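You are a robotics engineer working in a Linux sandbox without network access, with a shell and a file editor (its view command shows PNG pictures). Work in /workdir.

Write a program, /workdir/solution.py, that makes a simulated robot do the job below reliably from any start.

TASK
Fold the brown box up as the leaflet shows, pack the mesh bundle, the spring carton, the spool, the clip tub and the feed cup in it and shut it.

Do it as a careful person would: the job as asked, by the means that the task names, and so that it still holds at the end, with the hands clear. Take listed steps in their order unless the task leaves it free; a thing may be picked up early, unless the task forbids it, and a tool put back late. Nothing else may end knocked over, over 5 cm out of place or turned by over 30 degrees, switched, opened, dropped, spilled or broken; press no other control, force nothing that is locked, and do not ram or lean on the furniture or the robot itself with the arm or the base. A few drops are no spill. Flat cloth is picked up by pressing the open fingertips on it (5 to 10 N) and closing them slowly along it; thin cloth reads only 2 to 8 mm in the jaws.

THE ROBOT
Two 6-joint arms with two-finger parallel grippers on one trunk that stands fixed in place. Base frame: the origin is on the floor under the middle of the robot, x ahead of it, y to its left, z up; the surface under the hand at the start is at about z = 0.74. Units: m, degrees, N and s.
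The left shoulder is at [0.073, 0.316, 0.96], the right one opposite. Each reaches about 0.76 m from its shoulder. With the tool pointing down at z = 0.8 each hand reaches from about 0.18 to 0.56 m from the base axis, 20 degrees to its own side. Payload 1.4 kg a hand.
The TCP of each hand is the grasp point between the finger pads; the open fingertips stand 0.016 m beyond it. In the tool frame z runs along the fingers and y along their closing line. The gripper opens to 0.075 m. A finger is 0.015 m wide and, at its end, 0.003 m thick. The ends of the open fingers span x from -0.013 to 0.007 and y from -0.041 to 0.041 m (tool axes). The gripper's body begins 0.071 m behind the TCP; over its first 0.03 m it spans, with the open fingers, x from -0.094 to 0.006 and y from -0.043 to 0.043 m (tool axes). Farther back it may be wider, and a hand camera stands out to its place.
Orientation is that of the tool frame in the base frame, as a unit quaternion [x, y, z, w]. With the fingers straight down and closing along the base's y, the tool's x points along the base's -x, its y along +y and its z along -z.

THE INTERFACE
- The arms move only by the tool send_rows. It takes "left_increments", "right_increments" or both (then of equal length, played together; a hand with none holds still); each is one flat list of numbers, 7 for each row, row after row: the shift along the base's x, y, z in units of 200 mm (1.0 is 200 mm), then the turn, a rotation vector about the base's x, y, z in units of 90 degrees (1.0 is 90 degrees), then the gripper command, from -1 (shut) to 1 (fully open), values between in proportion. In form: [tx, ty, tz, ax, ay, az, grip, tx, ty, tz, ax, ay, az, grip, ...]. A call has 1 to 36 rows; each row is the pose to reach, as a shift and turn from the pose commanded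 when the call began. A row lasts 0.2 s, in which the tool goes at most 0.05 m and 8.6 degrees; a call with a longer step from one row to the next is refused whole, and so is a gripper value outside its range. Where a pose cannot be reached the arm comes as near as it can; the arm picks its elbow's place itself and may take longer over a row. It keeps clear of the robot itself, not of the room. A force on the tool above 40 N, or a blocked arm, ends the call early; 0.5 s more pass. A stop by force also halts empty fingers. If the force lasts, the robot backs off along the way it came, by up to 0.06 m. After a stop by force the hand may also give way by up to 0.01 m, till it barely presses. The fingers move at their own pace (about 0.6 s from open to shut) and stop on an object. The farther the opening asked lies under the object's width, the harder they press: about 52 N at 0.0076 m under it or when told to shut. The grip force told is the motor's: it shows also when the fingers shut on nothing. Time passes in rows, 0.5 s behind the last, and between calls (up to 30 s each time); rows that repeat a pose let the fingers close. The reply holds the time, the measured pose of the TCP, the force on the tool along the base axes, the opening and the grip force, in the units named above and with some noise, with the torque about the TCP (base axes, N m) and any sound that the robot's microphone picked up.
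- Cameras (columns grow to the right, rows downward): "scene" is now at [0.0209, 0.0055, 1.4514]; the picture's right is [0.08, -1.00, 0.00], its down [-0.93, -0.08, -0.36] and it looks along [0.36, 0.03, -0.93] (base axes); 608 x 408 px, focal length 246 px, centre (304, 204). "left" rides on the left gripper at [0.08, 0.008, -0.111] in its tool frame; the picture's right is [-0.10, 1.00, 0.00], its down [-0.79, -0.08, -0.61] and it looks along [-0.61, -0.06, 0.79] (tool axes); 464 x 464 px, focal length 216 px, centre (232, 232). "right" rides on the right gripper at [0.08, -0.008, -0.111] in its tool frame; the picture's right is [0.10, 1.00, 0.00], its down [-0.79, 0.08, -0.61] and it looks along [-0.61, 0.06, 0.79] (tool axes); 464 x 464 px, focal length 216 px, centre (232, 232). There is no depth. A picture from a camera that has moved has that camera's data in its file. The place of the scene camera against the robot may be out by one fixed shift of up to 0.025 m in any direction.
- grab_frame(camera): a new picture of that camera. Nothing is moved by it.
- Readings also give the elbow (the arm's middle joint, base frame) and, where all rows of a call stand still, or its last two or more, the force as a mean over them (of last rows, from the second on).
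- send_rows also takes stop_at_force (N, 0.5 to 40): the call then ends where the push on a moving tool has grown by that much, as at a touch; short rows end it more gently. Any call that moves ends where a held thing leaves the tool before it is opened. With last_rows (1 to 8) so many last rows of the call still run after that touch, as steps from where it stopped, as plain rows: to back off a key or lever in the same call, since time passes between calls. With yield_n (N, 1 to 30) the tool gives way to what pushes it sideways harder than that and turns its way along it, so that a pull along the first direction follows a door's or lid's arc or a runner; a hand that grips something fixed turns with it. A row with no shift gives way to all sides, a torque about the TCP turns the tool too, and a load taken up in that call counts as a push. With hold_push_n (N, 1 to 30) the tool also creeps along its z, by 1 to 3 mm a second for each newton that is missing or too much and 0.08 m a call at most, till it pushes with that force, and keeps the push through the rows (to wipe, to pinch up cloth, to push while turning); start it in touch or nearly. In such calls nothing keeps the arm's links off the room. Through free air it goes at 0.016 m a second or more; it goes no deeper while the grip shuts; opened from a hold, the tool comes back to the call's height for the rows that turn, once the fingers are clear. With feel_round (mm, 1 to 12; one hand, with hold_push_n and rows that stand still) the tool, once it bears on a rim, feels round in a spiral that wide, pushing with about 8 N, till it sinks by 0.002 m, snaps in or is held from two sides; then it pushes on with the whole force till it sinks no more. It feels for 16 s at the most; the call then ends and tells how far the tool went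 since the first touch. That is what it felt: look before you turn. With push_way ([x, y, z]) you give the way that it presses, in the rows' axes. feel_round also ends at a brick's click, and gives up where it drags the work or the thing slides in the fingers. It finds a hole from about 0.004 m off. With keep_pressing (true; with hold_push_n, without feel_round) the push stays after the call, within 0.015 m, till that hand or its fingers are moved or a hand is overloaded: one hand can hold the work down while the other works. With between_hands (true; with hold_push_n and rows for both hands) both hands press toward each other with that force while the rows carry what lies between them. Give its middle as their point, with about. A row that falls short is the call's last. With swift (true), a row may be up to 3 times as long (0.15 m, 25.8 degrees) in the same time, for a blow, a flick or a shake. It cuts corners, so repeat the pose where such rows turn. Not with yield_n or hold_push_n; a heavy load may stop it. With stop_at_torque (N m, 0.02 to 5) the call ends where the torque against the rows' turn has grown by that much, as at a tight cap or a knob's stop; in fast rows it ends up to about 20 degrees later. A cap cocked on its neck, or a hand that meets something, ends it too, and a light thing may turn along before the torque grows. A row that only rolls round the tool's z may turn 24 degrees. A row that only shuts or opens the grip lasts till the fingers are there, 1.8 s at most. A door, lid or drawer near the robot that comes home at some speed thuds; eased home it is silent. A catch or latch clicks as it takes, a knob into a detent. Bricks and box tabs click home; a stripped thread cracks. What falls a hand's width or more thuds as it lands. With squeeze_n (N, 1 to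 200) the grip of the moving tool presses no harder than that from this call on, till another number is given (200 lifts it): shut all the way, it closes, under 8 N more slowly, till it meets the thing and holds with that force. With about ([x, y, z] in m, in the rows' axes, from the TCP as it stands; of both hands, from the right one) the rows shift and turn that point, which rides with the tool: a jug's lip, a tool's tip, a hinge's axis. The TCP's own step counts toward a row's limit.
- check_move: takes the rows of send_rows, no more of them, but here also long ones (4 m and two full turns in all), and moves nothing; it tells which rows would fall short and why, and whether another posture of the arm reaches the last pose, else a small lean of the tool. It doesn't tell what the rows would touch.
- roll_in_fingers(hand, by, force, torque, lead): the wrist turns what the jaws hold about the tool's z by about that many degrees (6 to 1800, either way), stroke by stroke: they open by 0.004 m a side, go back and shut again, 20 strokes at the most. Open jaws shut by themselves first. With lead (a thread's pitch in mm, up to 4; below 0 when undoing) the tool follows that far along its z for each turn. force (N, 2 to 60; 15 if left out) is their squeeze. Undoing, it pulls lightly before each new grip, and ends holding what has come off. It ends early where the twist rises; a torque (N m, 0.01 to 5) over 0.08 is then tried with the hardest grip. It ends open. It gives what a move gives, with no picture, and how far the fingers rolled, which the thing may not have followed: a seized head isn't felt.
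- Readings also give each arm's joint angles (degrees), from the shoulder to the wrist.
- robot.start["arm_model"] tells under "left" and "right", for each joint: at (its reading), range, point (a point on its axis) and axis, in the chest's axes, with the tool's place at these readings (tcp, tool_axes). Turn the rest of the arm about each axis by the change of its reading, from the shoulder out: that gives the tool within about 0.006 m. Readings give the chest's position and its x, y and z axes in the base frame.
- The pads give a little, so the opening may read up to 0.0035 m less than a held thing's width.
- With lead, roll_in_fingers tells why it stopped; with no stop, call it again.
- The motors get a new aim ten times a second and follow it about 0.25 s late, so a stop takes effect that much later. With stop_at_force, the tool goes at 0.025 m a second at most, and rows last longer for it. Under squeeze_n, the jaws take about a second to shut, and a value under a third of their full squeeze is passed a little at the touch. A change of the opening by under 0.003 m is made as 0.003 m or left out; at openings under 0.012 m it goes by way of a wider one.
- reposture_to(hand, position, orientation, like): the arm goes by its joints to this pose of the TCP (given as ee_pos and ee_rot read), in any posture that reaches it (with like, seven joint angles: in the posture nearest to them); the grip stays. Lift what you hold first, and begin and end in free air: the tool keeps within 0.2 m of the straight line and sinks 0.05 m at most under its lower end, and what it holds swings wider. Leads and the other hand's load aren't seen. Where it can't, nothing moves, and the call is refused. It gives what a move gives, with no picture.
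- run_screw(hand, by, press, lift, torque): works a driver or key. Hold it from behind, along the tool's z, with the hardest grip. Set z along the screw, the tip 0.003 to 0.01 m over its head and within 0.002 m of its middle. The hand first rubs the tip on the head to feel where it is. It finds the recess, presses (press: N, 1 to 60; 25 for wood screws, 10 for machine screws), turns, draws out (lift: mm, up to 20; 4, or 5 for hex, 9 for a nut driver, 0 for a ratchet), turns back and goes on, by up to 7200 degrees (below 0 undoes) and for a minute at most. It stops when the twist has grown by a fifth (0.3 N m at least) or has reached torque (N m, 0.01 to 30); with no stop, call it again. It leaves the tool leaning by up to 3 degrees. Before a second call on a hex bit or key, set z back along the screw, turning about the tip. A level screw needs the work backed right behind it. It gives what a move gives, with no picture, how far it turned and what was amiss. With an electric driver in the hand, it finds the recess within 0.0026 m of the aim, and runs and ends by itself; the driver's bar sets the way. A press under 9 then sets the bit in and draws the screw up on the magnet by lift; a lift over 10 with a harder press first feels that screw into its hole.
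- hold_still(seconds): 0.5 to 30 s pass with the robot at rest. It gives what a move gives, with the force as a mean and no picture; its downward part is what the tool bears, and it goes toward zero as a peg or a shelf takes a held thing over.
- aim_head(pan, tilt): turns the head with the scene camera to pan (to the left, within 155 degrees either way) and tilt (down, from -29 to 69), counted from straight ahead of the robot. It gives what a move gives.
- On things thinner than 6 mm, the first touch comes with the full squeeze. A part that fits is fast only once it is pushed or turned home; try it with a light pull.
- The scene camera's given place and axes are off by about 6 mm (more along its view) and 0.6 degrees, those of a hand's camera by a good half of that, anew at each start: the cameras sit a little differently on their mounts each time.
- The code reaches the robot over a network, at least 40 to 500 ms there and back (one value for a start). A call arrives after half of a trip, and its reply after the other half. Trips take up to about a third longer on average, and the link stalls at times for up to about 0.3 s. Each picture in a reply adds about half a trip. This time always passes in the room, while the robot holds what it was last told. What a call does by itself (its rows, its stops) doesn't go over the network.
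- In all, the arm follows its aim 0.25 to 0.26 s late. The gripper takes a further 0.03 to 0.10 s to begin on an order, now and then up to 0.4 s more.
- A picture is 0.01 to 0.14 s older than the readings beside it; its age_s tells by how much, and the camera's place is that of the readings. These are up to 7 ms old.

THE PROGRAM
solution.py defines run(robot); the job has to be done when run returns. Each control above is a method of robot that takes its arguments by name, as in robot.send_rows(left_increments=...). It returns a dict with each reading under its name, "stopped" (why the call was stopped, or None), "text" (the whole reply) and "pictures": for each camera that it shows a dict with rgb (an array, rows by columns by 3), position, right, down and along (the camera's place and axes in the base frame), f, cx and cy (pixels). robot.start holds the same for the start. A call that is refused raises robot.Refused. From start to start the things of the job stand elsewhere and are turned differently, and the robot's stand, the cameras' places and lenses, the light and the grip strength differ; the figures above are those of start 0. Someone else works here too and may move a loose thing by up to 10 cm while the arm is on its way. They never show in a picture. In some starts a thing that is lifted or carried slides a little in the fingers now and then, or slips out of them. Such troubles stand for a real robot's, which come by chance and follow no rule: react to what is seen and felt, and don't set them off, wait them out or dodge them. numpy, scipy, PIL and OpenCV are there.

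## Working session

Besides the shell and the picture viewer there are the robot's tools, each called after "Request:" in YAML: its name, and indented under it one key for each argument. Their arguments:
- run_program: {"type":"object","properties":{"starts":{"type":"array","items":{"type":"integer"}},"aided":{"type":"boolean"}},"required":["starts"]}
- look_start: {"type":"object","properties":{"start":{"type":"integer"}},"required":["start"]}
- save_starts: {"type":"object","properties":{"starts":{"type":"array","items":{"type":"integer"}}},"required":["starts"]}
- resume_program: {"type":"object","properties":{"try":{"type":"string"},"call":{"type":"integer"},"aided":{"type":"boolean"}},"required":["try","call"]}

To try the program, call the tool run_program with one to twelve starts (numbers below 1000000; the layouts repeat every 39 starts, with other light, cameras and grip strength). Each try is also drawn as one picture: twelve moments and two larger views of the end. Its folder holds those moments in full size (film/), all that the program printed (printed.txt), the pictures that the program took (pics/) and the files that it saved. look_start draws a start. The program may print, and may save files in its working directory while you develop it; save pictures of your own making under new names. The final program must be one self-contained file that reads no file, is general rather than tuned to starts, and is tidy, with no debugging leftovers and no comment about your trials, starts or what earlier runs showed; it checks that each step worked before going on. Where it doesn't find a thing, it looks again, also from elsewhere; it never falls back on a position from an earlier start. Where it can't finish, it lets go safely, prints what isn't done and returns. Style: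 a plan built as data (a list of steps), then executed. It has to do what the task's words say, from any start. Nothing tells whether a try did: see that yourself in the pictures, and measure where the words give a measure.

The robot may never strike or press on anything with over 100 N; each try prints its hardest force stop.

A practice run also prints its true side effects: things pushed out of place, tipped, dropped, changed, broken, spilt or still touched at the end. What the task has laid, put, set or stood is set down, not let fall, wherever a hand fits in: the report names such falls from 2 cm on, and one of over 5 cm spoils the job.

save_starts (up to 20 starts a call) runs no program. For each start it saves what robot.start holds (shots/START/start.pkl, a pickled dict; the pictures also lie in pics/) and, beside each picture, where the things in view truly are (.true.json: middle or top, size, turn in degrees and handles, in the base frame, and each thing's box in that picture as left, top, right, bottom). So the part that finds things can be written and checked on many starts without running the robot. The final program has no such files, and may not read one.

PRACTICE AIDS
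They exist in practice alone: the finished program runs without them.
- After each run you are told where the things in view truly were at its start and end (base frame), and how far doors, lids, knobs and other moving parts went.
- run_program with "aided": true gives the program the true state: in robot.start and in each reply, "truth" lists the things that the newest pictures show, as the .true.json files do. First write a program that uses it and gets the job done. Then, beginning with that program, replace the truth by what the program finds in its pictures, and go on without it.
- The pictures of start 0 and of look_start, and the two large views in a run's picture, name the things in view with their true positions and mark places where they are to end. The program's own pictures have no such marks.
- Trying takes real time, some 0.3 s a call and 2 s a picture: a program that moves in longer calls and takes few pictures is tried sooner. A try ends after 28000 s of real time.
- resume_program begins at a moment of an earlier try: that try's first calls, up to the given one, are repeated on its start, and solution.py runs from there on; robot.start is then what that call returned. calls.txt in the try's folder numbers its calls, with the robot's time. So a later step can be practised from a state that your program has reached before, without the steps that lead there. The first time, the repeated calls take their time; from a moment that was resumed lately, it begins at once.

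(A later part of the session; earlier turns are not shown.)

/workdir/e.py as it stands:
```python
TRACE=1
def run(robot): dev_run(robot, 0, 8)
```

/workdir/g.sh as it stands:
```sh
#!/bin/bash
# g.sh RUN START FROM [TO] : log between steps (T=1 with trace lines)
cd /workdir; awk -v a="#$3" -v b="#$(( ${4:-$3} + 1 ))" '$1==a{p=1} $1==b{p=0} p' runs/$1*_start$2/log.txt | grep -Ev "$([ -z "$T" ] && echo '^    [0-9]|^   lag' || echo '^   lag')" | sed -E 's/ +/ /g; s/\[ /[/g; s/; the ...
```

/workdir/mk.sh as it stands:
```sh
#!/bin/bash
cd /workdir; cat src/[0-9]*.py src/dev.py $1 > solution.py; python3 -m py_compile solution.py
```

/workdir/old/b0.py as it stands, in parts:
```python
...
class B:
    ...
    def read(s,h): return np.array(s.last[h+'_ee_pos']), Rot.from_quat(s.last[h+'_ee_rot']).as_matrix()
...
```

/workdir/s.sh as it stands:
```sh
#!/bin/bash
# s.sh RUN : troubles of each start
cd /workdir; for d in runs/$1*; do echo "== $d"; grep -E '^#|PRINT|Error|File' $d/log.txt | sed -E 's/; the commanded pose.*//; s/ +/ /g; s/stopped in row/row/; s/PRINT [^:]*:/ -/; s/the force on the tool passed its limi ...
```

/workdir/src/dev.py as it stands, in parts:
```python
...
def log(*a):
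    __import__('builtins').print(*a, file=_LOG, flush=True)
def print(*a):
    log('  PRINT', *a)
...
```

Request:
run_program:
  starts: [14,31,34,10,20,53]
  aided: true

```text
start 14: the program ran to its end; ended at 234 s after 115 calls; force stops 0; side effects: none; picture: runs/138_start14/film.png
truly, at the start (base frame, m): brown box middle [0.508, 0.057, 0.741], turned -169.0 degrees; mesh bundle middle [0.644, 0.272, 0.75], turned -153.0 degrees; brown box inside top [0.508, 0.056, 0.743], turned -169.0 degrees; spring carton middle [0.545, -0.431, 0.753], turned -179.0 degrees; spool middle [0.781, 0.284, 0.752], turned -92.0 degrees; clip tub middle [0.519, 0.432, 0.754], turned 72.0 degrees; feed cup middle [0.347, -0.256, 0.755], turned -164.0 degrees; brown box right front ear middle [0.376, 0.144, 0.741], turned to -0.0 degrees (shut 90.0, open 0.0); brown box right back ear middle [0.418, -0.07, 0.741], turned to 0.0 degrees (shut 90.0, open 0.0); brown box inner wall middle [0.477, 0.212, 0.741], turned to 0.0 degrees (shut 90.0, open 0.0); brown box right lid wing middle [0.448, -0.173, 0.741], turned to 0.0 degrees (shut 90.0, open 0.0); brown box wall top middle [0.482, 0.188, 0.741], turned to -0.0 degrees (shut 90.0, open 0.0); brown box front wall middle [0.487, 0.164, 0.741], turned to -0.0 degrees (shut 90.0, open 0.0); brown box right side middle [0.397, 0.035, 0.741], turned to 0.0 degrees (shut 90.0, open 0.0); brown box back wall middle [0.529, -0.049, 0.741], turned to -0.0 degrees (shut 90.0, open 0.0); brown box lid middle [0.549, -0.15, 0.741], turned to 0.0 degrees (shut 90.0, open 0.0)
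truly, at the end (base frame, m): brown box middle [0.508, 0.057, 0.741], turned -169.0 degrees; mesh bundle middle [0.404, 0.397, 0.75], turned -179.0 degrees; brown box inside top [0.508, 0.056, 0.743], turned -169.0 degrees; spring carton middle [0.407, -0.376, 0.753], turned 180.0 degrees; spool middle [0.342, 0.467, 0.752], turned -92.0 degrees; clip tub middle [0.519, 0.432, 0.754], turned 72.0 degrees; feed cup middle [0.494, -0.377, 0.755], turned -163.0 degrees; brown box lid flap middle [0.568, -0.247, 0.741], turned to 0.0 degrees (shut 90.0, open 0.0); brown box right lid wing middle [0.448, -0.173, 0.741], turned to 0.0 degrees (shut 90.0, open 0.0); brown box lid middle [0.549, -0.15, 0.741], turned to 0.0 degrees (shut 90.0, open 0.0); brown box left lid wing middle [0.651, -0.133, 0.741], turned to 0.0 degrees (shut 90.0, open 0.0); brown box right back ear middle [0.418, -0.07, 0.741], turned to 0.0 degrees (shut 90.0, open 0.0); brown box back wall middle [0.529, -0.049, 0.741], turned to -0.0 degrees (shut 90.0, open 0.0); brown box left back ear middle [0.639, -0.027, 0.741], turned to 0.0 degrees (shut 90.0, open 0.0); brown box right front ear middle [0.376, 0.144, 0.741], turned to -0.0 degrees (shut 90.0, open 0.0); brown box right side middle [0.397, 0.035, 0.741], turned to 0.0 degrees (shut 90.0, open 0.0)
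truly, parts that move: brown box right front ear turns from 90 (shut) to 0 (open) degrees: -0 at the start, -0 to -0 on the way, -0 at the end; brown box right back ear turns from 90 (shut) to 0 (open) degrees: 0 at the start, 0 to 0 on the way, 0 at the end; brown box inner wall turns from 90 (shut) to 0 (open) degrees: 0 at the start, 0 to 0 on the way, 0 at the end; brown box right lid wing turns from 90 (shut) to 0 (open) degrees: 0 at the start, 0 to 0 on the way, 0 at the end; brown box wall top turns from 90 (shut) to 0 (open) degrees: -0 at the start, -0 to -0 on the way, -0 at the end; brown box front wall turns from 90 (shut) to 0 (open) degrees: -0 at the start, -0 to -0 on the way, -0 at the end; brown box right side turns from 90 (shut) to 0 (open) degrees: 0 at the start, 0 to 0 on the way, 0 at the end; brown box back wall turns from 90 (shut) to 0 (open) degrees: -0 at the start, -0 to -0 on the way, -0 at the end

start 31: the program ran to its end; ended at 176 s after 97 calls; force stops 0; side effects: none; picture: runs/138_start31/film.png
truly, at the start (base frame, m): brown box middle [0.458, -0.036, 0.741], turned 32.0 degrees; mesh bundle middle [0.521, 0.417, 0.75], turned -18.0 degrees; brown box inside top [0.457, -0.035, 0.743], turned 32.0 degrees; spring carton middle [0.537, -0.385, 0.753], turned -20.0 degrees; spool middle [0.729, 0.248, 0.752], turned 5.0 degrees; clip tub middle [0.531, 0.292, 0.754], turned -47.0 degrees; feed cup middle [0.389, -0.35, 0.755], turned 98.0 degrees; brown box left side middle [0.363, -0.097, 0.741], turned to 0.0 degrees (shut 90.0, open 0.0); brown box left back ear middle [0.305, -0.006, 0.741], turned to 0.0 degrees (shut 90.0, open 0.0); brown box left front ear middle [0.422, -0.19, 0.741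], turned to 0.0 degrees (shut 90.0, open 0.0); brown box front wall middle [0.516, -0.128, 0.741], turned to -0.0 degrees (shut 90.0, open 0.0); brown box back wall middle [0.4, 0.055, 0.741], turned to -0.0 degrees (shut 90.0, open 0.0); brown box wall top middle [0.53, -0.149, 0.741], turned to -0.0 degrees (shut 90.0, open 0.0); brown box left lid wing middle [0.256, 0.089, 0.741], turned to 0.0 degrees (shut 90.0, open 0.0); brown box inner wall middle [0.543, -0.169, 0.741], turned to 0.0 degrees (shut 90.0, open 0.0); brown box lid flap middle [0.292, 0.225, 0.741], turned to 0.0 degrees (shut 90.0, open 0.0)
truly, at the end (base frame, m): brown box middle [0.458, -0.036, 0.741], turned 32.0 degrees; mesh bundle middle [0.521, 0.417, 0.75], turned -18.0 degrees; brown box inside top [0.457, -0.035, 0.743], turned 32.0 degrees; spring carton middle [0.458, -0.408, 0.753], turned 0.0 degrees; spool middle [0.435, 0.364, 0.752], turned 5.0 degrees; clip tub middle [0.364, 0.365, 0.754], turned -47.0 degrees; feed cup middle [0.37, -0.408, 0.755], turned 113.0 degrees; brown box left front ear middle [0.422, -0.19, 0.741], turned to 0.0 degrees (shut 90.0, open 0.0); brown box inner wall middle [0.543, -0.169, 0.741], turned to 0.0 degrees (shut 90.0, open 0.0); brown box wall top middle [0.53, -0.149, 0.741], turned to -0.0 degrees (shut 90.0, open 0.0); brown box left side middle [0.363, -0.097, 0.741], turned to 0.0 degrees (shut 90.0, open 0.0); brown box front wall middle [0.516, -0.128, 0.741], turned to -0.0 degrees (shut 90.0, open 0.0); brown box lid flap middle [0.292, 0.225, 0.741], turned to 0.0 degrees (shut 90.0, open 0.0); brown box lid middle [0.345, 0.142, 0.741], turned to -0.0 degrees (shut 90.0, open 0.0); brown box right lid wing middle [0.431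, 0.2, 0.741], turned to 0.0 degrees (shut 90.0, open 0.0); brown box left back ear middle [0.305, -0.006, 0.741], turned to 0.0 degrees (shut 90.0, open 0.0)
truly, parts that move: brown box left side turns from 90 (shut) to 0 (open) degrees: 0 at the start, 0 to 0 on the way, 0 at the end; brown box left back ear turns from 90 (shut) to 0 (open) degrees: 0 at the start, 0 to 0 on the way, 0 at the end; brown box left front ear turns from 90 (shut) to 0 (open) degrees: 0 at the start, 0 to 0 on the way, 0 at the end; brown box front wall turns from 90 (shut) to 0 (open) degrees: -0 at the start, -0 to -0 on the way, -0 at the end; brown box back wall turns from 90 (shut) to 0 (open) degrees: -0 at the start, -0 to -0 on the way, -0 at the end; brown box wall top turns from 90 (shut) to 0 (open) degrees: -0 at the start, -0 to -0 on the way, -0 at the end; brown box left lid wing turns from 90 (shut) to 0 (open) degrees: 0 at the start, 0 to 0 on the way, 0 at the end; brown box inner wall turns from 90 (shut) to 0 (open) degrees: 0 at the start, 0 to 0 on the way, 0 at the end

start 34: the program ran to its end; ended at 232 s after 122 calls; force stops 0; side effects: none; picture: runs/138_start34/film.png
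truly, at the start (base frame, m): brown box middle [0.497, 0.038, 0.741], turned -173.0 degrees; mesh bundle middle [0.436, 0.337, 0.75], turned 29.0 degrees; brown box inside top [0.497, 0.036, 0.743], turned -173.0 degrees; spring carton middle [0.37, -0.309, 0.753], turned -167.0 degrees; spool middle [0.746, 0.282, 0.752], turned 96.0 degrees; clip tub middle [0.671, 0.368, 0.754], turned 124.0 degrees; feed cup middle [0.344, -0.145, 0.755], turned -30.0 degrees; brown box right back ear middle [0.398, -0.083, 0.741], turned to 0.0 degrees (shut 90.0, open 0.0); brown box right side middle [0.384, 0.024, 0.741], turned to 0.0 degrees (shut 90.0, open 0.0); brown box right front ear middle [0.371, 0.134, 0.741], turned to -0.0 degrees (shut 90.0, open 0.0); brown box inner wall middle [0.478, 0.194, 0.741], turned to 0.0 degrees (shut 90.0, open 0.0); brown box wall top middle [0.481, 0.17, 0.741], turned to -0.0 degrees (shut 90.0, open 0.0); brown box front wall middle [0.484, 0.145, 0.741], turned to -0.0 degrees (shut 90.0, open 0.0); brown box right lid wing middle [0.42, -0.187, 0.741], turned to 0.0 degrees (shut 90.0, open 0.0); brown box back wall middle [0.51, -0.07, 0.741], turned to -0.0 degrees (shut 90.0, open 0.0); brown box lid middle [0.522, -0.172, 0.741], turned to 0.0 degrees (shut 90.0, open 0.0)
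truly, at the end (base frame, m): brown box middle [0.497, 0.038, 0.741], turned -173.0 degrees; mesh bundle middle [0.372, 0.398, 0.75], turned -1.0 degrees; brown box inside top [0.497, 0.036, 0.743], turned -173.0 degrees; spring carton middle [0.409, -0.383, 0.753], turned 178.0 degrees; spool middle [0.467, 0.386, 0.752], turned 96.0 degrees; clip tub middle [0.453, 0.457, 0.754], turned 123.0 degrees; feed cup middle [0.493, -0.373, 0.755], turned -60.0 degrees; brown box lid flap middle [0.534, -0.27, 0.741], turned to 0.0 degrees (shut 90.0, open 0.0); brown box right lid wing middle [0.42, -0.187, 0.741], turned to 0.0 degrees (shut 90.0, open 0.0); brown box lid middle [0.522, -0.172, 0.741], turned to 0.0 degrees (shut 90.0, open 0.0); brown box left lid wing middle [0.625, -0.162, 0.741], turned to 0.0 degrees (shut 90.0, open 0.0); brown box back wall middle [0.51, -0.07, 0.741], turned to -0.0 degrees (shut 90.0, open 0.0); brown box right back ear middle [0.398, -0.083, 0.741], turned to 0.0 degrees (shut 90.0, open 0.0); brown box left back ear middle [0.622, -0.056, 0.741], turned to 0.0 degrees (shut 90.0, open 0.0); box leaflet middle [0.769, -0.065, 0.873], turned -88.0 degrees; brown box right front ear middle [0.371, 0.134, 0.741], turned to -0.0 degrees (shut 90.0, open 0.0)
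truly, parts that move: brown box right back ear turns from 90 (shut) to 0 (open) degrees: 0 at the start, 0 to 0 on the way, 0 at the end; brown box right side turns from 90 (shut) to 0 (open) degrees: 0 at the start, 0 to 0 on the way, 0 at the end; brown box right front ear turns from 90 (shut) to 0 (open) degrees: -0 at the start, -0 to -0 on the way, -0 at the end; brown box inner wall turns from 90 (shut) to 0 (open) degrees: 0 at the start, 0 to 0 on the way, 0 at the end; brown box wall top turns from 90 (shut) to 0 (open) degrees: -0 at the start, -0 to -0 on the way, -0 at the end; brown box front wall turns from 90 (shut) to 0 (open) degrees: -0 at the start, -0 to -0 on the way, -0 at the end; brown box right lid wing turns from 90 (shut) to 0 (open) degrees: 0 at the start, 0 to 0 on the way, 0 at the end; brown box back wall turns from 90 (shut) to 0 (open) degrees: -0 at the start, -0 to -0 on the way, -0 at the end

start 10: the program ran to its end; ended at 245 s after 118 calls; force stops 0; side effects: none; picture: runs/138_start10/film.png
truly, at the start (base frame, m): brown box middle [0.516, 0.19, 0.741], turned -173.0 degrees; mesh bundle middle [0.383, 0.436, 0.75], turned 58.0 degrees; brown box inside top [0.516, 0.189, 0.743], turned -173.0 degrees; spring carton middle [0.385, -0.114, 0.753], turned -88.0 degrees; spool middle [0.578, 0.434, 0.752], turned -7.0 degrees; clip tub middle [0.707, 0.422, 0.754], turned 27.0 degrees; feed cup middle [0.667, -0.315, 0.755], turned -136.0 degrees; brown box right front ear middle [0.389, 0.285, 0.741], turned to -0.0 degrees (shut 90.0, open 0.0); brown box right back ear middle [0.417, 0.069, 0.741], turned to 0.0 degrees (shut 90.0, open 0.0); brown box inner wall middle [0.495, 0.347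, 0.741], turned to 0.0 degrees (shut 90.0, open 0.0); brown box wall top middle [0.498, 0.322, 0.741], turned to -0.0 degrees (shut 90.0, open 0.0); brown box right lid wing middle [0.44, -0.035, 0.741], turned to 0.0 degrees (shut 90.0, open 0.0); brown box right side middle [0.403, 0.176, 0.741], turned to 0.0 degrees (shut 90.0, open 0.0); brown box front wall middle [0.502, 0.298, 0.741], turned to -0.0 degrees (shut 90.0, open 0.0); brown box lid middle [0.543, -0.019, 0.741], turned to 0.0 degrees (shut 90.0, open 0.0); brown box back wall middle [0.529, 0.083, 0.741], turned to -0.0 degrees (shut 90.0, open 0.0)
truly, at the end (base frame, m): brown box middle [0.516, 0.19, 0.741], turned -173.0 degrees; mesh bundle middle [0.383, 0.436, 0.75], turned 58.0 degrees; brown box inside top [0.516, 0.189, 0.743], turned -173.0 degrees; spring carton middle [0.406, -0.354, 0.753], turned 180.0 degrees; spool middle [0.418, 0.517, 0.752], turned 99.0 degrees; clip tub middle [0.478, 0.419, 0.754], turned 11.0 degrees; feed cup middle [0.491, -0.354, 0.755], turned -130.0 degrees; brown box lid flap middle [0.555, -0.117, 0.741], turned to 0.0 degrees (shut 90.0, open 0.0); brown box right lid wing middle [0.44, -0.035, 0.741], turned to 0.0 degrees (shut 90.0, open 0.0); brown box lid middle [0.543, -0.019, 0.741], turned to 0.0 degrees (shut 90.0, open 0.0); brown box right front ear middle [0.389, 0.285, 0.741], turned to -0.0 degrees (shut 90.0, open 0.0); brown box left lid wing middle [0.646, -0.009, 0.741], turned to 0.0 degrees (shut 90.0, open 0.0); brown box right side middle [0.403, 0.176, 0.741], turned to 0.0 degrees (shut 90.0, open 0.0); brown box inner wall middle [0.495, 0.347, 0.741], turned to 0.0 degrees (shut 90.0, open 0.0); brown box wall top middle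 [0.498, 0.322, 0.741], turned to -0.0 degrees (shut 90.0, open 0.0); brown box front wall middle [0.502, 0.298, 0.741], turned to -0.0 degrees (shut 90.0, open 0.0)
truly, parts that move: brown box right front ear turns from 90 (shut) to 0 (open) degrees: -0 at the start, -0 to -0 on the way, -0 at the end; brown box right back ear turns from 90 (shut) to 0 (open) degrees: 0 at the start, 0 to 0 on the way, 0 at the end; brown box inner wall turns from 90 (shut) to 0 (open) degrees: 0 at the start, 0 to 0 on the way, 0 at the end; brown box wall top turns from 90 (shut) to 0 (open) degrees: -0 at the start, -0 to -0 on the way, -0 at the end; brown box right lid wing turns from 90 (shut) to 0 (open) degrees: 0 at the start, 0 to 0 on the way, 0 at the end; brown box right side turns from 90 (shut) to 0 (open) degrees: 0 at the start, 0 to 0 on the way, 0 at the end; brown box front wall turns from 90 (shut) to 0 (open) degrees: -0 at the start, -0 to -0 on the way, -0 at the end; brown box lid turns from 90 (shut) to 0 (open) degrees: 0 at the start, 0 to 0 on the way, 0 at the end

start 20: the program ran to its end; ended at 169 s after 80 calls; force stops 0; side effects: none; picture: runs/138_start20/film.png
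truly, at the start (base frame, m): brown box middle [0.386, 0.228, 0.741], turned 160.0 degrees; mesh bundle middle [0.35, 0.561, 0.75], turned -166.0 degrees; brown box inside top [0.385, 0.227, 0.743], turned 160.0 degrees; spring carton middle [0.327, -0.218, 0.753], turned 96.0 degrees; spool middle [0.653, 0.352, 0.752], turned 38.0 degrees; clip tub middle [0.572, 0.477, 0.754], turned 104.0 degrees; feed cup middle [0.45, -0.284, 0.755], turned 97.0 degrees; brown box right front ear middle [0.317, 0.37, 0.741], turned to -0.0 degrees (shut 90.0, open 0.0); brown box lid flap middle [0.281, -0.063, 0.741], turned to 0.0 degrees (shut 90.0, open 0.0); brown box right side middle [0.279, 0.267, 0.741], turned to 0.0 degrees (shut 90.0, open 0.0); brown box inner wall middle [0.439, 0.377, 0.741], turned to 0.0 degrees (shut 90.0, open 0.0); brown box wall top middle [0.431, 0.354, 0.741], turned to -0.0 degrees (shut 90.0, open 0.0); brown box front wall middle [0.423, 0.33, 0.741], turned to -0.0 degrees (shut 90.0, open 0.0); brown box left lid wing middle [0.411, -0.008, 0.741], turned to 0.0 degrees (shut 90.0, open 0.0); brown box lid middle [0.314, 0.03, 0.741], turned to 0.0 degrees (shut 90.0, open 0.0)
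truly, at the end (base frame, m): brown box middle [0.386, 0.228, 0.741], turned 160.0 degrees; mesh bundle middle [0.35, 0.561, 0.75], turned -166.0 degrees; brown box inside top [0.385, 0.227, 0.743], turned 160.0 degrees; spring carton middle [0.413, -0.35, 0.753], turned -2.0 degrees; spool middle [0.482, 0.434, 0.752], turned 68.0 degrees; clip tub middle [0.572, 0.477, 0.754], turned 104.0 degrees; feed cup middle [0.328, -0.35, 0.755], turned 97.0 degrees; brown box lid flap middle [0.281, -0.063, 0.741], turned to 0.0 degrees (shut 90.0, open 0.0); brown box right front ear middle [0.317, 0.37, 0.741], turned to -0.0 degrees (shut 90.0, open 0.0); brown box right side middle [0.279, 0.267, 0.741], turned to 0.0 degrees (shut 90.0, open 0.0); brown box left lid wing middle [0.411, -0.008, 0.741], turned to 0.0 degrees (shut 90.0, open 0.0); brown box front wall middle [0.423, 0.33, 0.741], turned to -0.0 degrees (shut 90.0, open 0.0); brown box wall top middle [0.431, 0.354, 0.741], turned to -0.0 degrees (shut 90.0, open 0.0); brown box right back ear middle [0.243, 0.165, 0.741], turned to 0.0 degrees (shut 90.0, open 0.0); brown box inner wall middle [0.439, 0.377, 0.741], turned to 0.0 degrees (shut 90.0, open 0.0); brown box lid middle [0.314, 0.03, 0.741], turned to 0.0 degrees (shut 90.0, open 0.0)
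truly, parts that move: brown box right front ear turns from 90 (shut) to 0 (open) degrees: -0 at the start, -0 to -0 on the way, -0 at the end; brown box lid flap turns from 90 (shut) to 0 (open) degrees: 0 at the start, 0 to 0 on the way, 0 at the end; brown box right side turns from 90 (shut) to 0 (open) degrees: 0 at the start, 0 to 0 on the way, 0 at the end; brown box inner wall turns from 90 (shut) to 0 (open) degrees: 0 at the start, 0 to 0 on the way, 0 at the end; brown box wall top turns from 90 (shut) to 0 (open) degrees: -0 at the start, -0 to -0 on the way, -0 at the end; brown box front wall turns from 90 (shut) to 0 (open) degrees: -0 at the start, -0 to -0 on the way, -0 at the end; brown box left lid wing turns from 90 (shut) to 0 (open) degrees: 0 at the start, 0 to 0 on the way, 0 at the end; brown box lid turns from 90 (shut) to 0 (open) degrees: 0 at the start, 0 to 0 on the way, 0 at the end

start 53: the program ran to its end; ended at 264 s after 118 calls; force stops 0; side effects: none; picture: runs/138_start53/film.png
truly, at the start (base frame, m): brown box middle [0.508, 0.057, 0.741], turned -169.0 degrees; mesh bundle middle [0.644, 0.272, 0.75], turned -153.0 degrees; brown box inside top [0.508, 0.056, 0.743], turned -169.0 degrees; spring carton middle [0.545, -0.431, 0.753], turned -179.0 degrees; spool middle [0.781, 0.284, 0.752], turned -92.0 degrees; clip tub middle [0.519, 0.432, 0.754], turned 72.0 degrees; feed cup middle [0.347, -0.256, 0.755], turned -164.0 degrees; brown box right back ear middle [0.418, -0.07, 0.741], turned to 0.0 degrees (shut 90.0, open 0.0); brown box right lid wing middle [0.448, -0.173, 0.741], turned to 0.0 degrees (shut 90.0, open 0.0); brown box right front ear middle [0.376, 0.144, 0.741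], turned to -0.0 degrees (shut 90.0, open 0.0); brown box right side middle [0.397, 0.035, 0.741], turned to 0.0 degrees (shut 90.0, open 0.0); brown box inner wall middle [0.477, 0.212, 0.741], turned to 0.0 degrees (shut 90.0, open 0.0); brown box wall top middle [0.482, 0.188, 0.741], turned to -0.0 degrees (shut 90.0, open 0.0); brown box front wall middle [0.487, 0.164, 0.741], turned to -0.0 degrees (shut 90.0, open 0.0); brown box back wall middle [0.529, -0.049, 0.741], turned to -0.0 degrees (shut 90.0, open 0.0); brown box lid middle [0.549, -0.15, 0.741], turned to 0.0 degrees (shut 90.0, open 0.0)
truly, at the end (base frame, m): brown box middle [0.508, 0.057, 0.741], turned -169.0 degrees; mesh bundle middle [0.404, 0.396, 0.75], turned -179.0 degrees; brown box inside top [0.508, 0.056, 0.743], turned -169.0 degrees; spring carton middle [0.408, -0.375, 0.753], turned -179.0 degrees; spool middle [0.331, 0.451, 0.752], turned -91.0 degrees; clip tub middle [0.519, 0.432, 0.754], turned 72.0 degrees; feed cup middle [0.495, -0.377, 0.755], turned -179.0 degrees; brown box lid flap middle [0.568, -0.247, 0.741], turned to 0.0 degrees (shut 90.0, open 0.0); brown box right lid wing middle [0.448, -0.173, 0.741], turned to 0.0 degrees (shut 90.0, open 0.0); brown box lid middle [0.549, -0.15, 0.741], turned to 0.0 degrees (shut 90.0, open 0.0); brown box left lid wing middle [0.651, -0.133, 0.741], turned to 0.0 degrees (shut 90.0, open 0.0); brown box right back ear middle [0.418, -0.07, 0.741], turned to 0.0 degrees (shut 90.0, open 0.0); brown box back wall middle [0.529, -0.049, 0.741], turned to -0.0 degrees (shut 90.0, open 0.0); brown box left back ear middle [0.639, -0.027, 0.741], turned to 0.0 degrees (shut 90.0, open 0.0); brown box right front ear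 middle [0.376, 0.144, 0.741], turned to -0.0 degrees (shut 90.0, open 0.0); brown box right side middle [0.397, 0.035, 0.741], turned to 0.0 degrees (shut 90.0, open 0.0)
truly, parts that move: brown box right back ear turns from 90 (shut) to 0 (open) degrees: 0 at the start, 0 to 0 on the way, 0 at the end; brown box right lid wing turns from 90 (shut) to 0 (open) degrees: 0 at the start, 0 to 0 on the way, 0 at the end; brown box right front ear turns from 90 (shut) to 0 (open) degrees: -0 at the start, -0 to -0 on the way, -0 at the end; brown box right side turns from 90 (shut) to 0 (open) degrees: 0 at the start, 0 to 0 on the way, 0 at the end; brown box inner wall turns from 90 (shut) to 0 (open) degrees: 0 at the start, 0 to 0 on the way, 0 at the end; brown box wall top turns from 90 (shut) to 0 (open) degrees: -0 at the start, -0 to -0 on the way, -0 at the end; brown box front wall turns from 90 (shut) to 0 (open) degrees: -0 at the start, -0 to -0 on the way, -0 at the end; brown box back wall turns from 90 (shut) to 0 (open) degrees: -0 at the start, -0 to -0 on the way, -0 at the end
```

```bash
cd /workdir; ./s.sh 138; cat > rakes.py <<'E'
import sys,re,glob
for f in sorted(glob.glob(f'/workdir/runs/{sys.argv[1]}*/log.txt')):
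  L=open(f).read().split('\n'); step=None
  for i,l in enumerate(L):
    if l.startswith('#'): step=l
    if step and ('out of the way' in step or 'pack the' in step):
        m=re.match(r'\s*(\d+)\s.*?([lr]) \[\s*(\S+)\s+(\S+)\s+(\S+?)\s*\] g\s+0\.\d\s+(\d+) roll\s+(-?\d+)',l)
        if m and float(m[5])<32:
            prev=[x for x in L[max(0,i-5):i] if ' q' in x]
            nxt=[x for x in L[i:i+5] if ' q' in x]
            print(f.split('/')[-2],'z',m[5],'lean',m[7],prev[-1].strip() if prev else '', '->', nxt[0].strip() if nxt else '')
E
python3 rakes.py 138
```

```text
== runs/138_start10
#8 get the feed cup out of the way @85 t176
  - the feed cup is not in the fingers
  - no way to take the feed cup
#end @118 t244 pics 33
== runs/138_start14
#end @115 t233 pics 31
== runs/138_start20
#end @80 t169 pics 24
== runs/138_start31
#end @97 t176 pics 27
== runs/138_start34
#end @122 t232 pics 31
== runs/138_start53
#end @118 t263 pics 31
02:50
138_start14 z 20.3 lean 62 68 l spool q1.25 [779 283] e[-2 -1] -> 74 s spool q1.25 [707 278] e[ 2 -7]
138_start14 z 21.1 lean 56 76 l spool q1.26 [708 284] e[ 3 -1] -> 82 s spool q1.25 [632 281] e[ 4 -6]
138_start53 z 20.7 lean 62 70 l spool q1.24 [780 283] e[-1 -1] -> 76 s spool q1.23 [707 280] e[ 4 -7]
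138_start53 z 21.8 lean 62 78 l spool q1.25 [706 285] e[ 3 -2] -> 84 s spool q1.22 [630 282] e[ 6 -6]
```

```bash
cd /workdir; T=1 ./g.sh 138 10 6 8 | cut -c1-130; T=1 ./g.sh 138 31 6 6 | cut -c1-130
```

```text
#6 get the spool out of the way @48 t101
 49 r [346.5 475.5 314.5] [356.1 549.6 314.4] g 74.8 0 0 F [-2 0 2]
 51 l [-129.2 -220 73.9] [-59.8 -248.5 73.7] g 75.0 0 0 F [5 -1 0]
 52 l spool q1.11 [585 433] e[7 -1]
 53 l [-128.6 -220.2 8.7] [-59.5 -249.2 8.7] g 75.0 0 0 F [0 1 1]
 54 l [-129.2 -219.7 7.5] [-60 -248.7 7.2] g 75.0 0 0 F [-1 0 1]
 55 l [-127.3 -222.9 4.4] [-58 -251.5 4.8] g 75.0 0 0 F [7 0 0]
 56 l [-127.5 -223.1 4.8] [-58.2 -251.6 5.2] g 75.0 0 0 F [0 0 -1]
 57 l [-116.2 -228.3 5.6] [-70.7 -246.8 5.7] g 49.1 13 0 F [-2 0 0]
 58 l [54 -360 59.9] [60.1 -311.2 60.3] g 49.1 14 0 F [-1 -1 0]
 59 l [53.6 -359.8 49.8] [59.6 -311.1 50.1] g 49.1 13 0 F [-2 -1 1]
 60 l [54.7 -359.4 49.5] [60.7 -310.7 49.9] g 49.1 13 0 F [-3 -2 -2]
 61 l [56.8 -360.6 51.2] [62.8 -311.9 51.6] g 49.1 14 0 F [1 1 -1]
 62 l [54.9 -361.2 54.9] [60.9 -312.5 55.2] g 49.1 14 0 F [3 0 -3]
 63 l [53.3 -362.7 7.4] [59.3 -313.9 7.3] g 49.1 14 0 F [0 1 3]
 64 l [54 -363.1 7.2] [59.9 -314.4 6.9] g 49.1 13 0 F [-8 -2 1]
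 65 l [54 -368 8] [61.1 -309.5 7.6] g 59.0 0 0 F [5 2 0]
 66 l [52.8 -376 80.5] [61.8 -301.5 80.2] g 75.0 0 0 F [0 1 -1]
 67 l spool q1.22 [426 519] e[8 2]
#7 get the clip tub out of the way @67 t141
 68 l [253.5 -245.9 315.2] [263 -171.5 315.5] g 75.0 0 0 F [-2 -1 2]
 70 l [-188.7 -238.5 104.3] [-198.7 -164.2 104.1] g 75.0 0 0 F [7 1 -1]
 71 l clip t q1.12 [712 419] e[5 -3]
 72 l [-216.2 -239.6 13.3] [-226.2 -165.2 13.1] g 75.0 0 0 F [-1 0 2]
 73 l [-214.5 -239.1 6.3] [-224.5 -164.8 6.1] g 75.0 0 0 F [2 1 1]
 74 l [-216.6 -239.3 7.5] [-226.5 -164.9 7.5] g 75.0 0 0 F [4 0 0]
 75 l [-214.4 -241.1 7.5] [-224.5 -166.8 7.6] g 75.0 0 0 F [-7 0 -2]
 76 l [-215.6 -227.5 9 ] [-222 -180.2 9.1] g 47.7 13 0 F [-3 0 0]
 77 l [8.1 -256.4 61.7] [14.2 -209.1 62.2] g 47.7 13 -1 F [-3 0 -1]
 78 l [6.6 -256.6 53.1] [12.7 -209.3 53.5] g 47.7 12 0 F [0 -1 1]
 79 l [3.1 -257.4 55.5] [9.3 -210.1 55.6] g 47.7 12 0 F [1 0 -1]
 80 l [2.6 -257.5 55.8] [8.7 -210.2 56 ] g 47.7 12 0 F [0 0 -1]
 81 l [5.3 -256.9 8.7] [11.5 -209.6 8.9] g 47.7 13 0 F [1 -1 4]
 82 l [5.2 -256.9 8.7] [11.4 -209.6 8.9] g 47.7 12 0 F [-1 1 0]
 83 l [5.1 -261.9 8.4] [12.7 -204.5 8.6] g 57.9 0 0 F [0 0 0]
 84 l [3.1 -269.5 83 ] [13.2 -195.4 83.4] g 74.8 0 0 F [0 0 -1]
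 85 l clip t q1.15 [484 420] e[6 1]
#8 get the feed cup out of the way @85 t176
 86 l [254.3 -248.2 314.6] [263.4 -174 314.2] g 74.8 0 0 F [1 0 -2]
 88 r [-71.1 481.9 107 ] [-61.8 556.1 106.9] g 74.8 0 0 F [6 -1 0]
 89 r feed c q1.34 [670 -322] e[3 -7]
 90 r [-88.3 488.9 9.1] [-79.7 556.2 9.1] g 67.8 0 0 F [-1 0 1]
 91 r [-90.7 491.2 9.6] [-81.9 558.4 9.7] g 67.8 0 0 F [3 -1 1]
 92 r [-90.2 493.7 9.1] [-81.6 560.9 9.4] g 67.8 0 0 F [2 0 0]
 93 r [-87.8 514.3 9.3] [-84.6 539.8 9.4] g 25.7 0 0 F [4 -2 1]
 94 r [-90.6 489.9 8.9] [-81.1 564.1 9.1] g 74.8 0 0 F [0 0 0]
 95 r [-87.7 489.4 78.3] [-78.3 563.6 78.5] g 74.8 0 0 F [-1 0 -2]
 PRINT get the feed cup out of the way: the feed cup is not in the fingers
 96 r [345.6 476.9 315.8] [355 551.1 315.9] g 74.8 0 0 F [-3 0 1]
 97 s 319 0.97 (522 189 187) e[7 -0 -0.2]
 99 r [-68.3 487 110.3] [-59 561.3 110.3] g 74.8 0 0 F [1 -1 2]
 100 r feed c q2.68 [716 -261] e[2 -8]
 PRINT get the feed cup out of the way: no way to take the feed cup
 101 r [345.7 477.9 316.2] [355.1 552.1 316.4] g 74.8 0 0 F [-1 -1 2]
 102 s 323 0.98 (522 189 187) e[6 -1 -0.2]
 104 r [-113.6 430.7 104.9] [-104.6 505 105 ] g 74.8 0 0 F [8 1 0]
 105 r feed c q0.92 [717 -259] e[3 -6]
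 106 r [-140.5 435.5 4.7] [-131.8 502.8 4.7] g 67.8 0 0 F [4 0 1]
 107 r [-144.2 435.9 7.7] [-135.7 503.1 8 ] g 67.8 0 0 F [4 -1 1]
 108 r [-145.6 435.9 8.7] [-137.1 503.2 8.9] g 67.8 0 0 F [11 -1 0]
 109 r [-147.2 449.4 11.5] [-142.1 489.8 11.6] g 40.7 13 0 F [-3 0 2]
 110 r [84.8 521.6 67.1] [89.9 562 67.1] g 40.7 13 0 F [-5 1 -1]
 111 r [84.7 522.1 58.2] [89.6 562.5 58.4] g 40.7 13 0 F [0 -1 2]
 112 r [85.1 522.2 57.4] [90.2 562.6 57.3] g 40.7 13 0 F [2 -2 0]
 113 r [83.3 523.3 58.3] [88.5 563.6 58.4] g 40.7 13 0 F [1 -1 1]
 114 r [85.2 523.8 13 ] [90.4 563.9 13 ] g 40.5 13 0 F [1 -1 6]
 115 r [84.8 523.9 13.4] [90 564 13.4] g 40.5 13 0 F [-2 -1 0]
 116 r [85 518.5 13.1] [91.6 568.7 13 ] g 50.6 0 0 F [-1 0 -1]
 117 r [83.9 508.1 87.7] [93.7 582.1 87.6] g 74.6 0 0 F [0 -2 -2]
 118 r feed c q0.90 [499 -360] e[8 -6]
#end @118 t244 pics 33
#6 get the spool out of the way @47 t86
 48 r [-336.9 -132.4 316.3] [-377.3 -195.1 316.3] g 74.6 0 0 F [3 -1 2]
 50 l [380.4 141.8 106.1] [339.6 78.9 106 ] g 75.0 0 0 F [-4 3 1]
 51 l spool q1.04 [709 257] e[-20 9]
 52 l [394 131.2 9.9] [353.3 68.2 9.9] g 75.0 0 0 F [0 -1 1]
 53 l [397.8 134.4 7.3] [357.5 71.2 7.2] g 75.0 0 0 F [0 0 1]
 54 l [397.6 135 7.6] [357.2 71.9 7.6] g 75.0 0 0 F [1 0 -1]
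 55 l [397.7 135 7.7] [357.1 71.9 7.7] g 75.0 0 0 F [3 -3 -1]
 56 l [390.1 124.4 6.7] [363.5 83.2 6.6] g 49.1 17 0 F [1 -1 0]
 57 l [196.4 383.8 59.1] [169.8 342.5 59.5] g 49.1 17 -1 F [0 -1 2]
 58 l [196 384 47] [169.3 342.7 47.5] g 49.1 18 0 F [-2 0 1]
 59 l [199.8 382.7 49.7] [173.1 341.5 49.9] g 49.1 17 0 F [-2 1 -3]
 60 l [204.2 381.1 52.8] [177.5 339.9 52.9] g 49.1 17 0 F [-2 1 -3]
 61 l [207.7 380 56.8] [181.1 338.8 56.7] g 49.1 18 0 F [1 0 -3]
 62 l [206.3 380.6 10.4] [179.6 339.4 10.1] g 49.1 17 0 F [-2 2 6]
 63 l [206.5 379.6 11.1] [179.5 338.6 10.8] g 49.1 17 0 F [3 -1 -2]
 64 l [209.2 383.3 11.2] [176.5 333.9 10.9] g 59.2 0 0 F [1 -1 -1]
 65 l [213.2 390.2 85.9] [171.9 327.6 85.5] g 75.0 0 0 F [0 0 -3]
 66 l spool q1.13 [425 372] e[-10 8]
```

View /workdir/runs/135_start39/film.png

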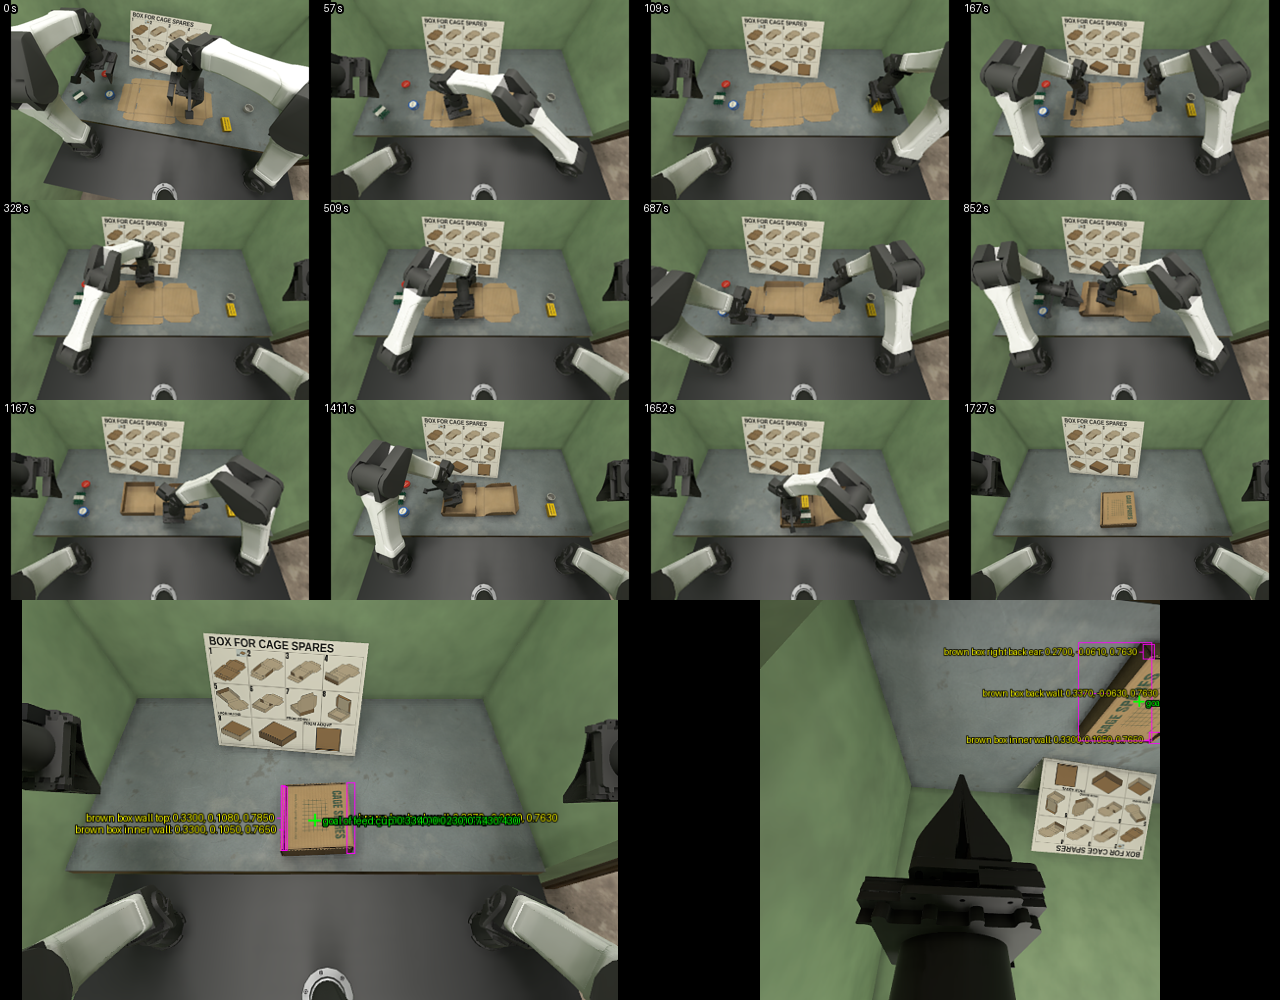

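```bash
cd /workdir; ./g.sh 135 39 31 32 | tail -40; for s in 43 45 46 58; do ./g.sh 135 $s 31 31 | tail -3; done
```

```text
#31 pack the feed cup @827 t1621
 830 r feed c q2.42 [413 -369] e[8 5]
 834 r 167 0.91 (339 30 183) e[5 5 1.0]
 843 r feed c q2.08 [279 59] e[4 4]
#32 shut the lid @843 t1655
 846 l 254 0.9 (338 26 183) e[5 1 1.0]
 886 s 459 0.9 (339 28 184) e[5 4 1.4] BW=86/87 L=92 FL=69/86
#end @886 t1727 pics 105
 1035 r feed c q2.14 [411 -402] e[-10 -16]
 1039 r 222 0.9 (338 -25 -4) e[1 -12 -1.2] RBE=94/90
 1047 r feed c q2.22 [283 17] e[2 -11]
 881 r feed c q1.06 [517 -449] e[12 10]
 886 r 148 0.97 (340 3 -4) e[1 9 2.3]
 895 r feed c q1.91 [285 46] e[-1 9]
 858 r feed c q2.48 [338 -382] e[-16 -8]
 862 r 223 0.91 (339 9 -4) e[-0 -6 -1.2] RBE=92/84
 871 r feed c q2.42 [284 52] e[1 -3]
 843 r feed c q2.30 [409 -405] e[-9 -14]
 850 r 229 0.92 (337 -21 -3) e[9 -9 -1.5]
 859 r feed c q2.38 [283 20] e[8 -6]
```

```bash
cd /workdir; cp -r src old/src_138; printf "TRACE=1\ndef run(robot): dev_run(robot)\n" > e.py; ./mk.sh e.py; df -h /workdir | tail -1; du -sh runs
```

```text
/dev/vda        252G   13G   69G  15% /
11G	runs
```

Request:
run_program:
  starts: [80,81,83,86,87,89,90,91,92,93,94,95]
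  aided: true

```text
start 80: the program ran to its end; ended at 1703 s after 904 calls; force stops 0; side effects: none; picture: runs/139_start80/film.png
truly, at the start (base frame, m): brown box middle [0.376, 0.065, 0.741], turned 159.0 degrees; mesh bundle middle [0.334, 0.344, 0.75], turned 167.0 degrees; brown box inside top [0.375, 0.063, 0.743], turned 159.0 degrees; spring carton middle [0.305, -0.32, 0.753], turned 103.0 degrees; spool middle [0.51, 0.331, 0.752], turned -83.0 degrees; clip tub middle [0.543, 0.184, 0.754], turned 6.0 degrees; feed cup middle [0.504, -0.233, 0.755], turned 66.0 degrees; brown box right front ear middle [0.309, 0.208, 0.741], turned to -0.0 degrees (shut 90.0, open 0.0); brown box right side middle [0.27, 0.105, 0.741], turned to 0.0 degrees (shut 90.0, open 0.0); brown box right back ear middle [0.232, 0.004, 0.741], turned to 0.0 degrees (shut 90.0, open 0.0); brown box right lid wing middle [0.203, -0.099, 0.741], turned to 0.0 degrees (shut 90.0, open 0.0); brown box back wall middle [0.337, -0.037, 0.741], turned to -0.0 degrees (shut 90.0, open 0.0); brown box lid middle [0.301, -0.133, 0.741], turned to 0.0 degrees (shut 90.0, open 0.0); brown box front wall middle [0.414, 0.166, 0.741], turned to -0.0 degrees (shut 90.0, open 0.0); brown box wall top middle [0.423, 0.189, 0.741], turned to -0.0 degrees (shut 90.0, open 0.0); brown box inner wall middle [0.431, 0.212, 0.741], turned to 0.0 degrees (shut 90.0, open 0.0)
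truly, at the end (base frame, m): brown box middle [0.324, -0.015, 0.741], turned 179.0 degrees; mesh bundle middle [0.285, -0.052, 0.753], turned 178.0 degrees; brown box inside top [0.324, -0.017, 0.743], turned 179.0 degrees; spring carton middle [0.365, -0.055, 0.756], turned 178.0 degrees; spool middle [0.377, 0.017, 0.755], turned -97.0 degrees; clip tub middle [0.32, 0.019, 0.757], turned -84.0 degrees; feed cup middle [0.267, 0.018, 0.758], turned 50.0 degrees; brown box right back ear middle [0.255, -0.097, 0.763], turned to 90.1 degrees (shut 90.0, open 0.0); brown box wall top middle [0.326, 0.069, 0.785], turned to 78.0 degrees (shut 90.0, open 0.0); brown box right front ear middle [0.261, 0.07, 0.763], turned to 89.6 degrees (shut 90.0, open 0.0); brown box back wall middle [0.322, -0.102, 0.763], turned to 87.2 degrees (shut 90.0, open 0.0); brown box front wall middle [0.326, 0.072, 0.763], turned to 89.5 degrees (shut 90.0, open 0.0); brown box inner wall middle [0.326, 0.065, 0.765], turned to 100.9 degrees (shut 90.0, open 0.0); brown box lid flap middle [0.326, 0.06, 0.764], turned to 85.6 degrees (shut 90.0, open 0.0); brown box left back ear middle [0.389, -0.099, 0.763], turned to 90.0 degrees (shut 90.0, open 0.0)
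truly, parts that move: brown box right front ear turns from 90 (shut) to 0 (open) degrees: -0 at the start, -30.5 to 157.4 on the way, 89.6 at the end; brown box right side turns from 90 (shut) to 0 (open) degrees: 0 at the start, 0 to 147.5 on the way, 89.5 at the end; brown box right back ear turns from 90 (shut) to 0 (open) degrees: 0 at the start, -30.5 to 172 on the way, 90.1 at the end; brown box right lid wing turns from 90 (shut) to 0 (open) degrees: 0 at the start, 0 to 165.3 on the way, 87.8 at the end; brown box back wall turns from 90 (shut) to 0 (open) degrees: -0 at the start, -0.2 to 87.2 on the way, 87.2 at the end; brown box lid turns from 90 (shut) to 0 (open) degrees: 0 at the start, -1.4 to 94.1 on the way, 94.1 at the end; brown box front wall turns from 90 (shut) to 0 (open) degrees: -0 at the start, -0.6 to 90.8 on the way, 89.5 at the end; brown box wall top turns from 90 (shut) to 0 (open) degrees: -0 at the start, -1 to 80.5 on the way, 78 at the end

start 81: the program ran to its end; ended at 1820 s after 975 calls; force stops 6, the hardest at 40 N; side effects: none; picture: runs/139_start81/film.png
truly, at the start (base frame, m): brown box middle [0.312, -0.078, 0.741], turned 159.0 degrees; mesh bundle middle [0.281, 0.224, 0.75], turned -156.0 degrees; brown box inside top [0.312, -0.08, 0.743], turned 159.0 degrees; spring carton middle [0.246, -0.516, 0.753], turned 37.0 degrees; spool middle [0.555, 0.329, 0.752], turned -146.0 degrees; clip tub middle [0.38, 0.2, 0.754], turned 22.0 degrees; feed cup middle [0.443, -0.47, 0.755], turned 98.0 degrees; brown box left back ear middle [0.379, -0.219, 0.741], turned to 0.0 degrees (shut 90.0, open 0.0); brown box back wall middle [0.273, -0.179, 0.741], turned to -0.0 degrees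 (shut 90.0, open 0.0); brown box left side middle [0.418, -0.119, 0.741], turned to 0.0 degrees (shut 90.0, open 0.0); brown box left lid wing middle [0.332, -0.315, 0.741], turned to 0.0 degrees (shut 90.0, open 0.0); brown box lid middle [0.236, -0.275, 0.741], turned to 0.0 degrees (shut 90.0, open 0.0); brown box right side middle [0.207, -0.037, 0.741], turned to 0.0 degrees (shut 90.0, open 0.0); brown box left front ear middle [0.458, -0.016, 0.741], turned to -0.0 degrees (shut 90.0, open 0.0); brown box lid flap middle [0.2, -0.367, 0.741], turned to 0.0 degrees (shut 90.0, open 0.0); brown box front wall middle [0.351, 0.023, 0.741], turned to -0.0 degrees (shut 90.0, open 0.0)
truly, at the end (base frame, m): brown box middle [0.324, -0.029, 0.741], turned -179.0 degrees; mesh bundle middle [0.287, -0.069, 0.753], turned -179.0 degrees; brown box inside top [0.324, -0.031, 0.743], turned -179.0 degrees; spring carton middle [0.367, -0.067, 0.756], turned 1.0 degrees; spool middle [0.377, 0.005, 0.755], turned -70.0 degrees; clip tub middle [0.32, 0.006, 0.757], turned 22.0 degrees; feed cup middle [0.27, 0.003, 0.758], turned 129.0 degrees; brown box right back ear middle [0.258, -0.112, 0.763], turned to 91.9 degrees (shut 90.0, open 0.0); brown box back wall middle [0.325, -0.116, 0.763], turned to 88.8 degrees (shut 90.0, open 0.0); brown box left back ear middle [0.392, -0.111, 0.763], turned to 91.9 degrees (shut 90.0, open 0.0); brown box wall top middle [0.323, 0.054, 0.785], turned to 76.7 degrees (shut 90.0, open 0.0); brown box front wall middle [0.323, 0.057, 0.763], turned to 89.5 degrees (shut 90.0, open 0.0)
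truly, parts that move: brown box left back ear turns from 90 (shut) to 0 (open) degrees: 0 at the start, -16.2 to 172 on the way, 91.9 at the end; brown box back wall turns from 90 (shut) to 0 (open) degrees: -0 at the start, -0.5 to 88.8 on the way, 88.8 at the end; brown box left side turns from 90 (shut) to 0 (open) degrees: 0 at the start, 0 to 142.2 on the way, 89.5 at the end; brown box left lid wing turns from 90 (shut) to 0 (open) degrees: 0 at the start, 0 to 165.3 on the way, 87.5 at the end; brown box lid turns from 90 (shut) to 0 (open) degrees: 0 at the start, -1.5 to 93.7 on the way, 93.5 at the end; brown box right side turns from 90 (shut) to 0 (open) degrees: 0 at the start, 0 to 145.4 on the way, 89.5 at the end; brown box left front ear turns from 90 (shut) to 0 (open) degrees: -0 at the start, -16.3 to 162.8 on the way, 89.5 at the end; brown box lid flap turns from 90 (shut) to 0 (open) degrees: 0 at the start, 0 to 122.6 on the way, 86.5 at the end

start 83: the program ran to its end; ended at 1766 s after 841 calls; force stops 0; side effects: none; picture: runs/139_start83/film.png
truly, at the start (base frame, m): brown box middle [0.343, -0.027, 0.741], turned -162.0 degrees; mesh bundle middle [0.259, 0.275, 0.75], turned -60.0 degrees; brown box inside top [0.343, -0.029, 0.743], turned -162.0 degrees; spring carton middle [0.457, -0.391, 0.753], turned -173.0 degrees; spool middle [0.494, 0.319, 0.752], turned 176.0 degrees; clip tub middle [0.378, 0.394, 0.754], turned 156.0 degrees; feed cup middle [0.556, -0.404, 0.755], turned -154.0 degrees; brown box inner wall middle [0.293, 0.123, 0.741], turned to 0.0 degrees (shut 90.0, open 0.0); brown box wall top middle [0.301, 0.099, 0.741], turned to -0.0 degrees (shut 90.0, open 0.0);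 brown box front wall middle [0.309, 0.076, 0.741], turned to -0.0 degrees (shut 90.0, open 0.0); brown box right lid wing middle [0.312, -0.263, 0.741], turned to 0.0 degrees (shut 90.0, open 0.0); brown box left front ear middle [0.415, 0.113, 0.741], turned to -0.0 degrees (shut 90.0, open 0.0); brown box lid flap middle [0.441, -0.321, 0.741], turned to 0.0 degrees (shut 90.0, open 0.0); brown box right front ear middle [0.201, 0.042, 0.741], turned to -0.0 degrees (shut 90.0, open 0.0); brown box lid middle [0.409, -0.227, 0.741], turned to 0.0 degrees (shut 90.0, open 0.0); brown box left side middle [0.45, 0.009, 0.741], turned to 0.0 degrees (shut 90.0, open 0.0)
truly, at the end (base frame, m): brown box middle [0.34, -0.011, 0.741], turned -175.0 degrees; mesh bundle middle [0.302, -0.051, 0.753], turned 5.0 degrees; brown box inside top [0.34, -0.013, 0.743], turned -175.0 degrees; spring carton middle [0.385, -0.044, 0.756], turned -175.0 degrees; spool middle [0.389, 0.027, 0.755], turned 158.0 degrees; clip tub middle [0.332, 0.024, 0.757], turned 144.0 degrees; feed cup middle [0.278, 0.017, 0.758], turned -60.0 degrees; brown box right back ear middle [0.28, -0.099, 0.763], turned to 91.5 degrees (shut 90.0, open 0.0); brown box back wall middle [0.348, -0.098, 0.763], turned to 88.4 degrees (shut 90.0, open 0.0); brown box wall top middle [0.332, 0.072, 0.785], turned to 77.2 degrees (shut 90.0, open 0.0); brown box right front ear middle [0.268, 0.066, 0.763], turned to 89.6 degrees (shut 90.0, open 0.0); brown box front wall middle [0.332, 0.075, 0.763], turned to 89.5 degrees (shut 90.0, open 0.0); brown box inner wall middle [0.332, 0.068, 0.765], turned to 101.6 degrees (shut 90.0, open 0.0); brown box left back ear middle [0.414, -0.087, 0.763],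 turned to 91.5 degrees (shut 90.0, open 0.0); brown box lid flap middle [0.333, 0.064, 0.761], turned to 86.0 degrees (shut 90.0, open 0.0)
truly, parts that move: brown box inner wall turns from 90 (shut) to 0 (open) degrees: 0 at the start, 0 to 130.4 on the way, 101.6 at the end; brown box wall top turns from 90 (shut) to 0 (open) degrees: -0 at the start, -1.2 to 79.8 on the way, 77.2 at the end; brown box front wall turns from 90 (shut) to 0 (open) degrees: -0 at the start, -0.7 to 90.7 on the way, 89.5 at the end; brown box right lid wing turns from 90 (shut) to 0 (open) degrees: 0 at the start, 0 to 166.2 on the way, 88.3 at the end; brown box left front ear turns from 90 (shut) to 0 (open) degrees: -0 at the start, -20 to 162.6 on the way, 89.5 at the end; brown box lid flap turns from 90 (shut) to 0 (open) degrees: 0 at the start, 0 to 118 on the way, 86 at the end; brown box right front ear turns from 90 (shut) to 0 (open) degrees: -0 at the start, -24.5 to 157.4 on the way, 89.6 at the end; brown box lid turns from 90 (shut) to 0 (open) degrees: 0 at the start, -1.4 to 93.9 on the way, 93.9 at the end

start 86: the program ran to its end; ended at 1659 s after 898 calls; force stops 4, the hardest at 40 N; side effects: none; picture: runs/139_start86/film.png
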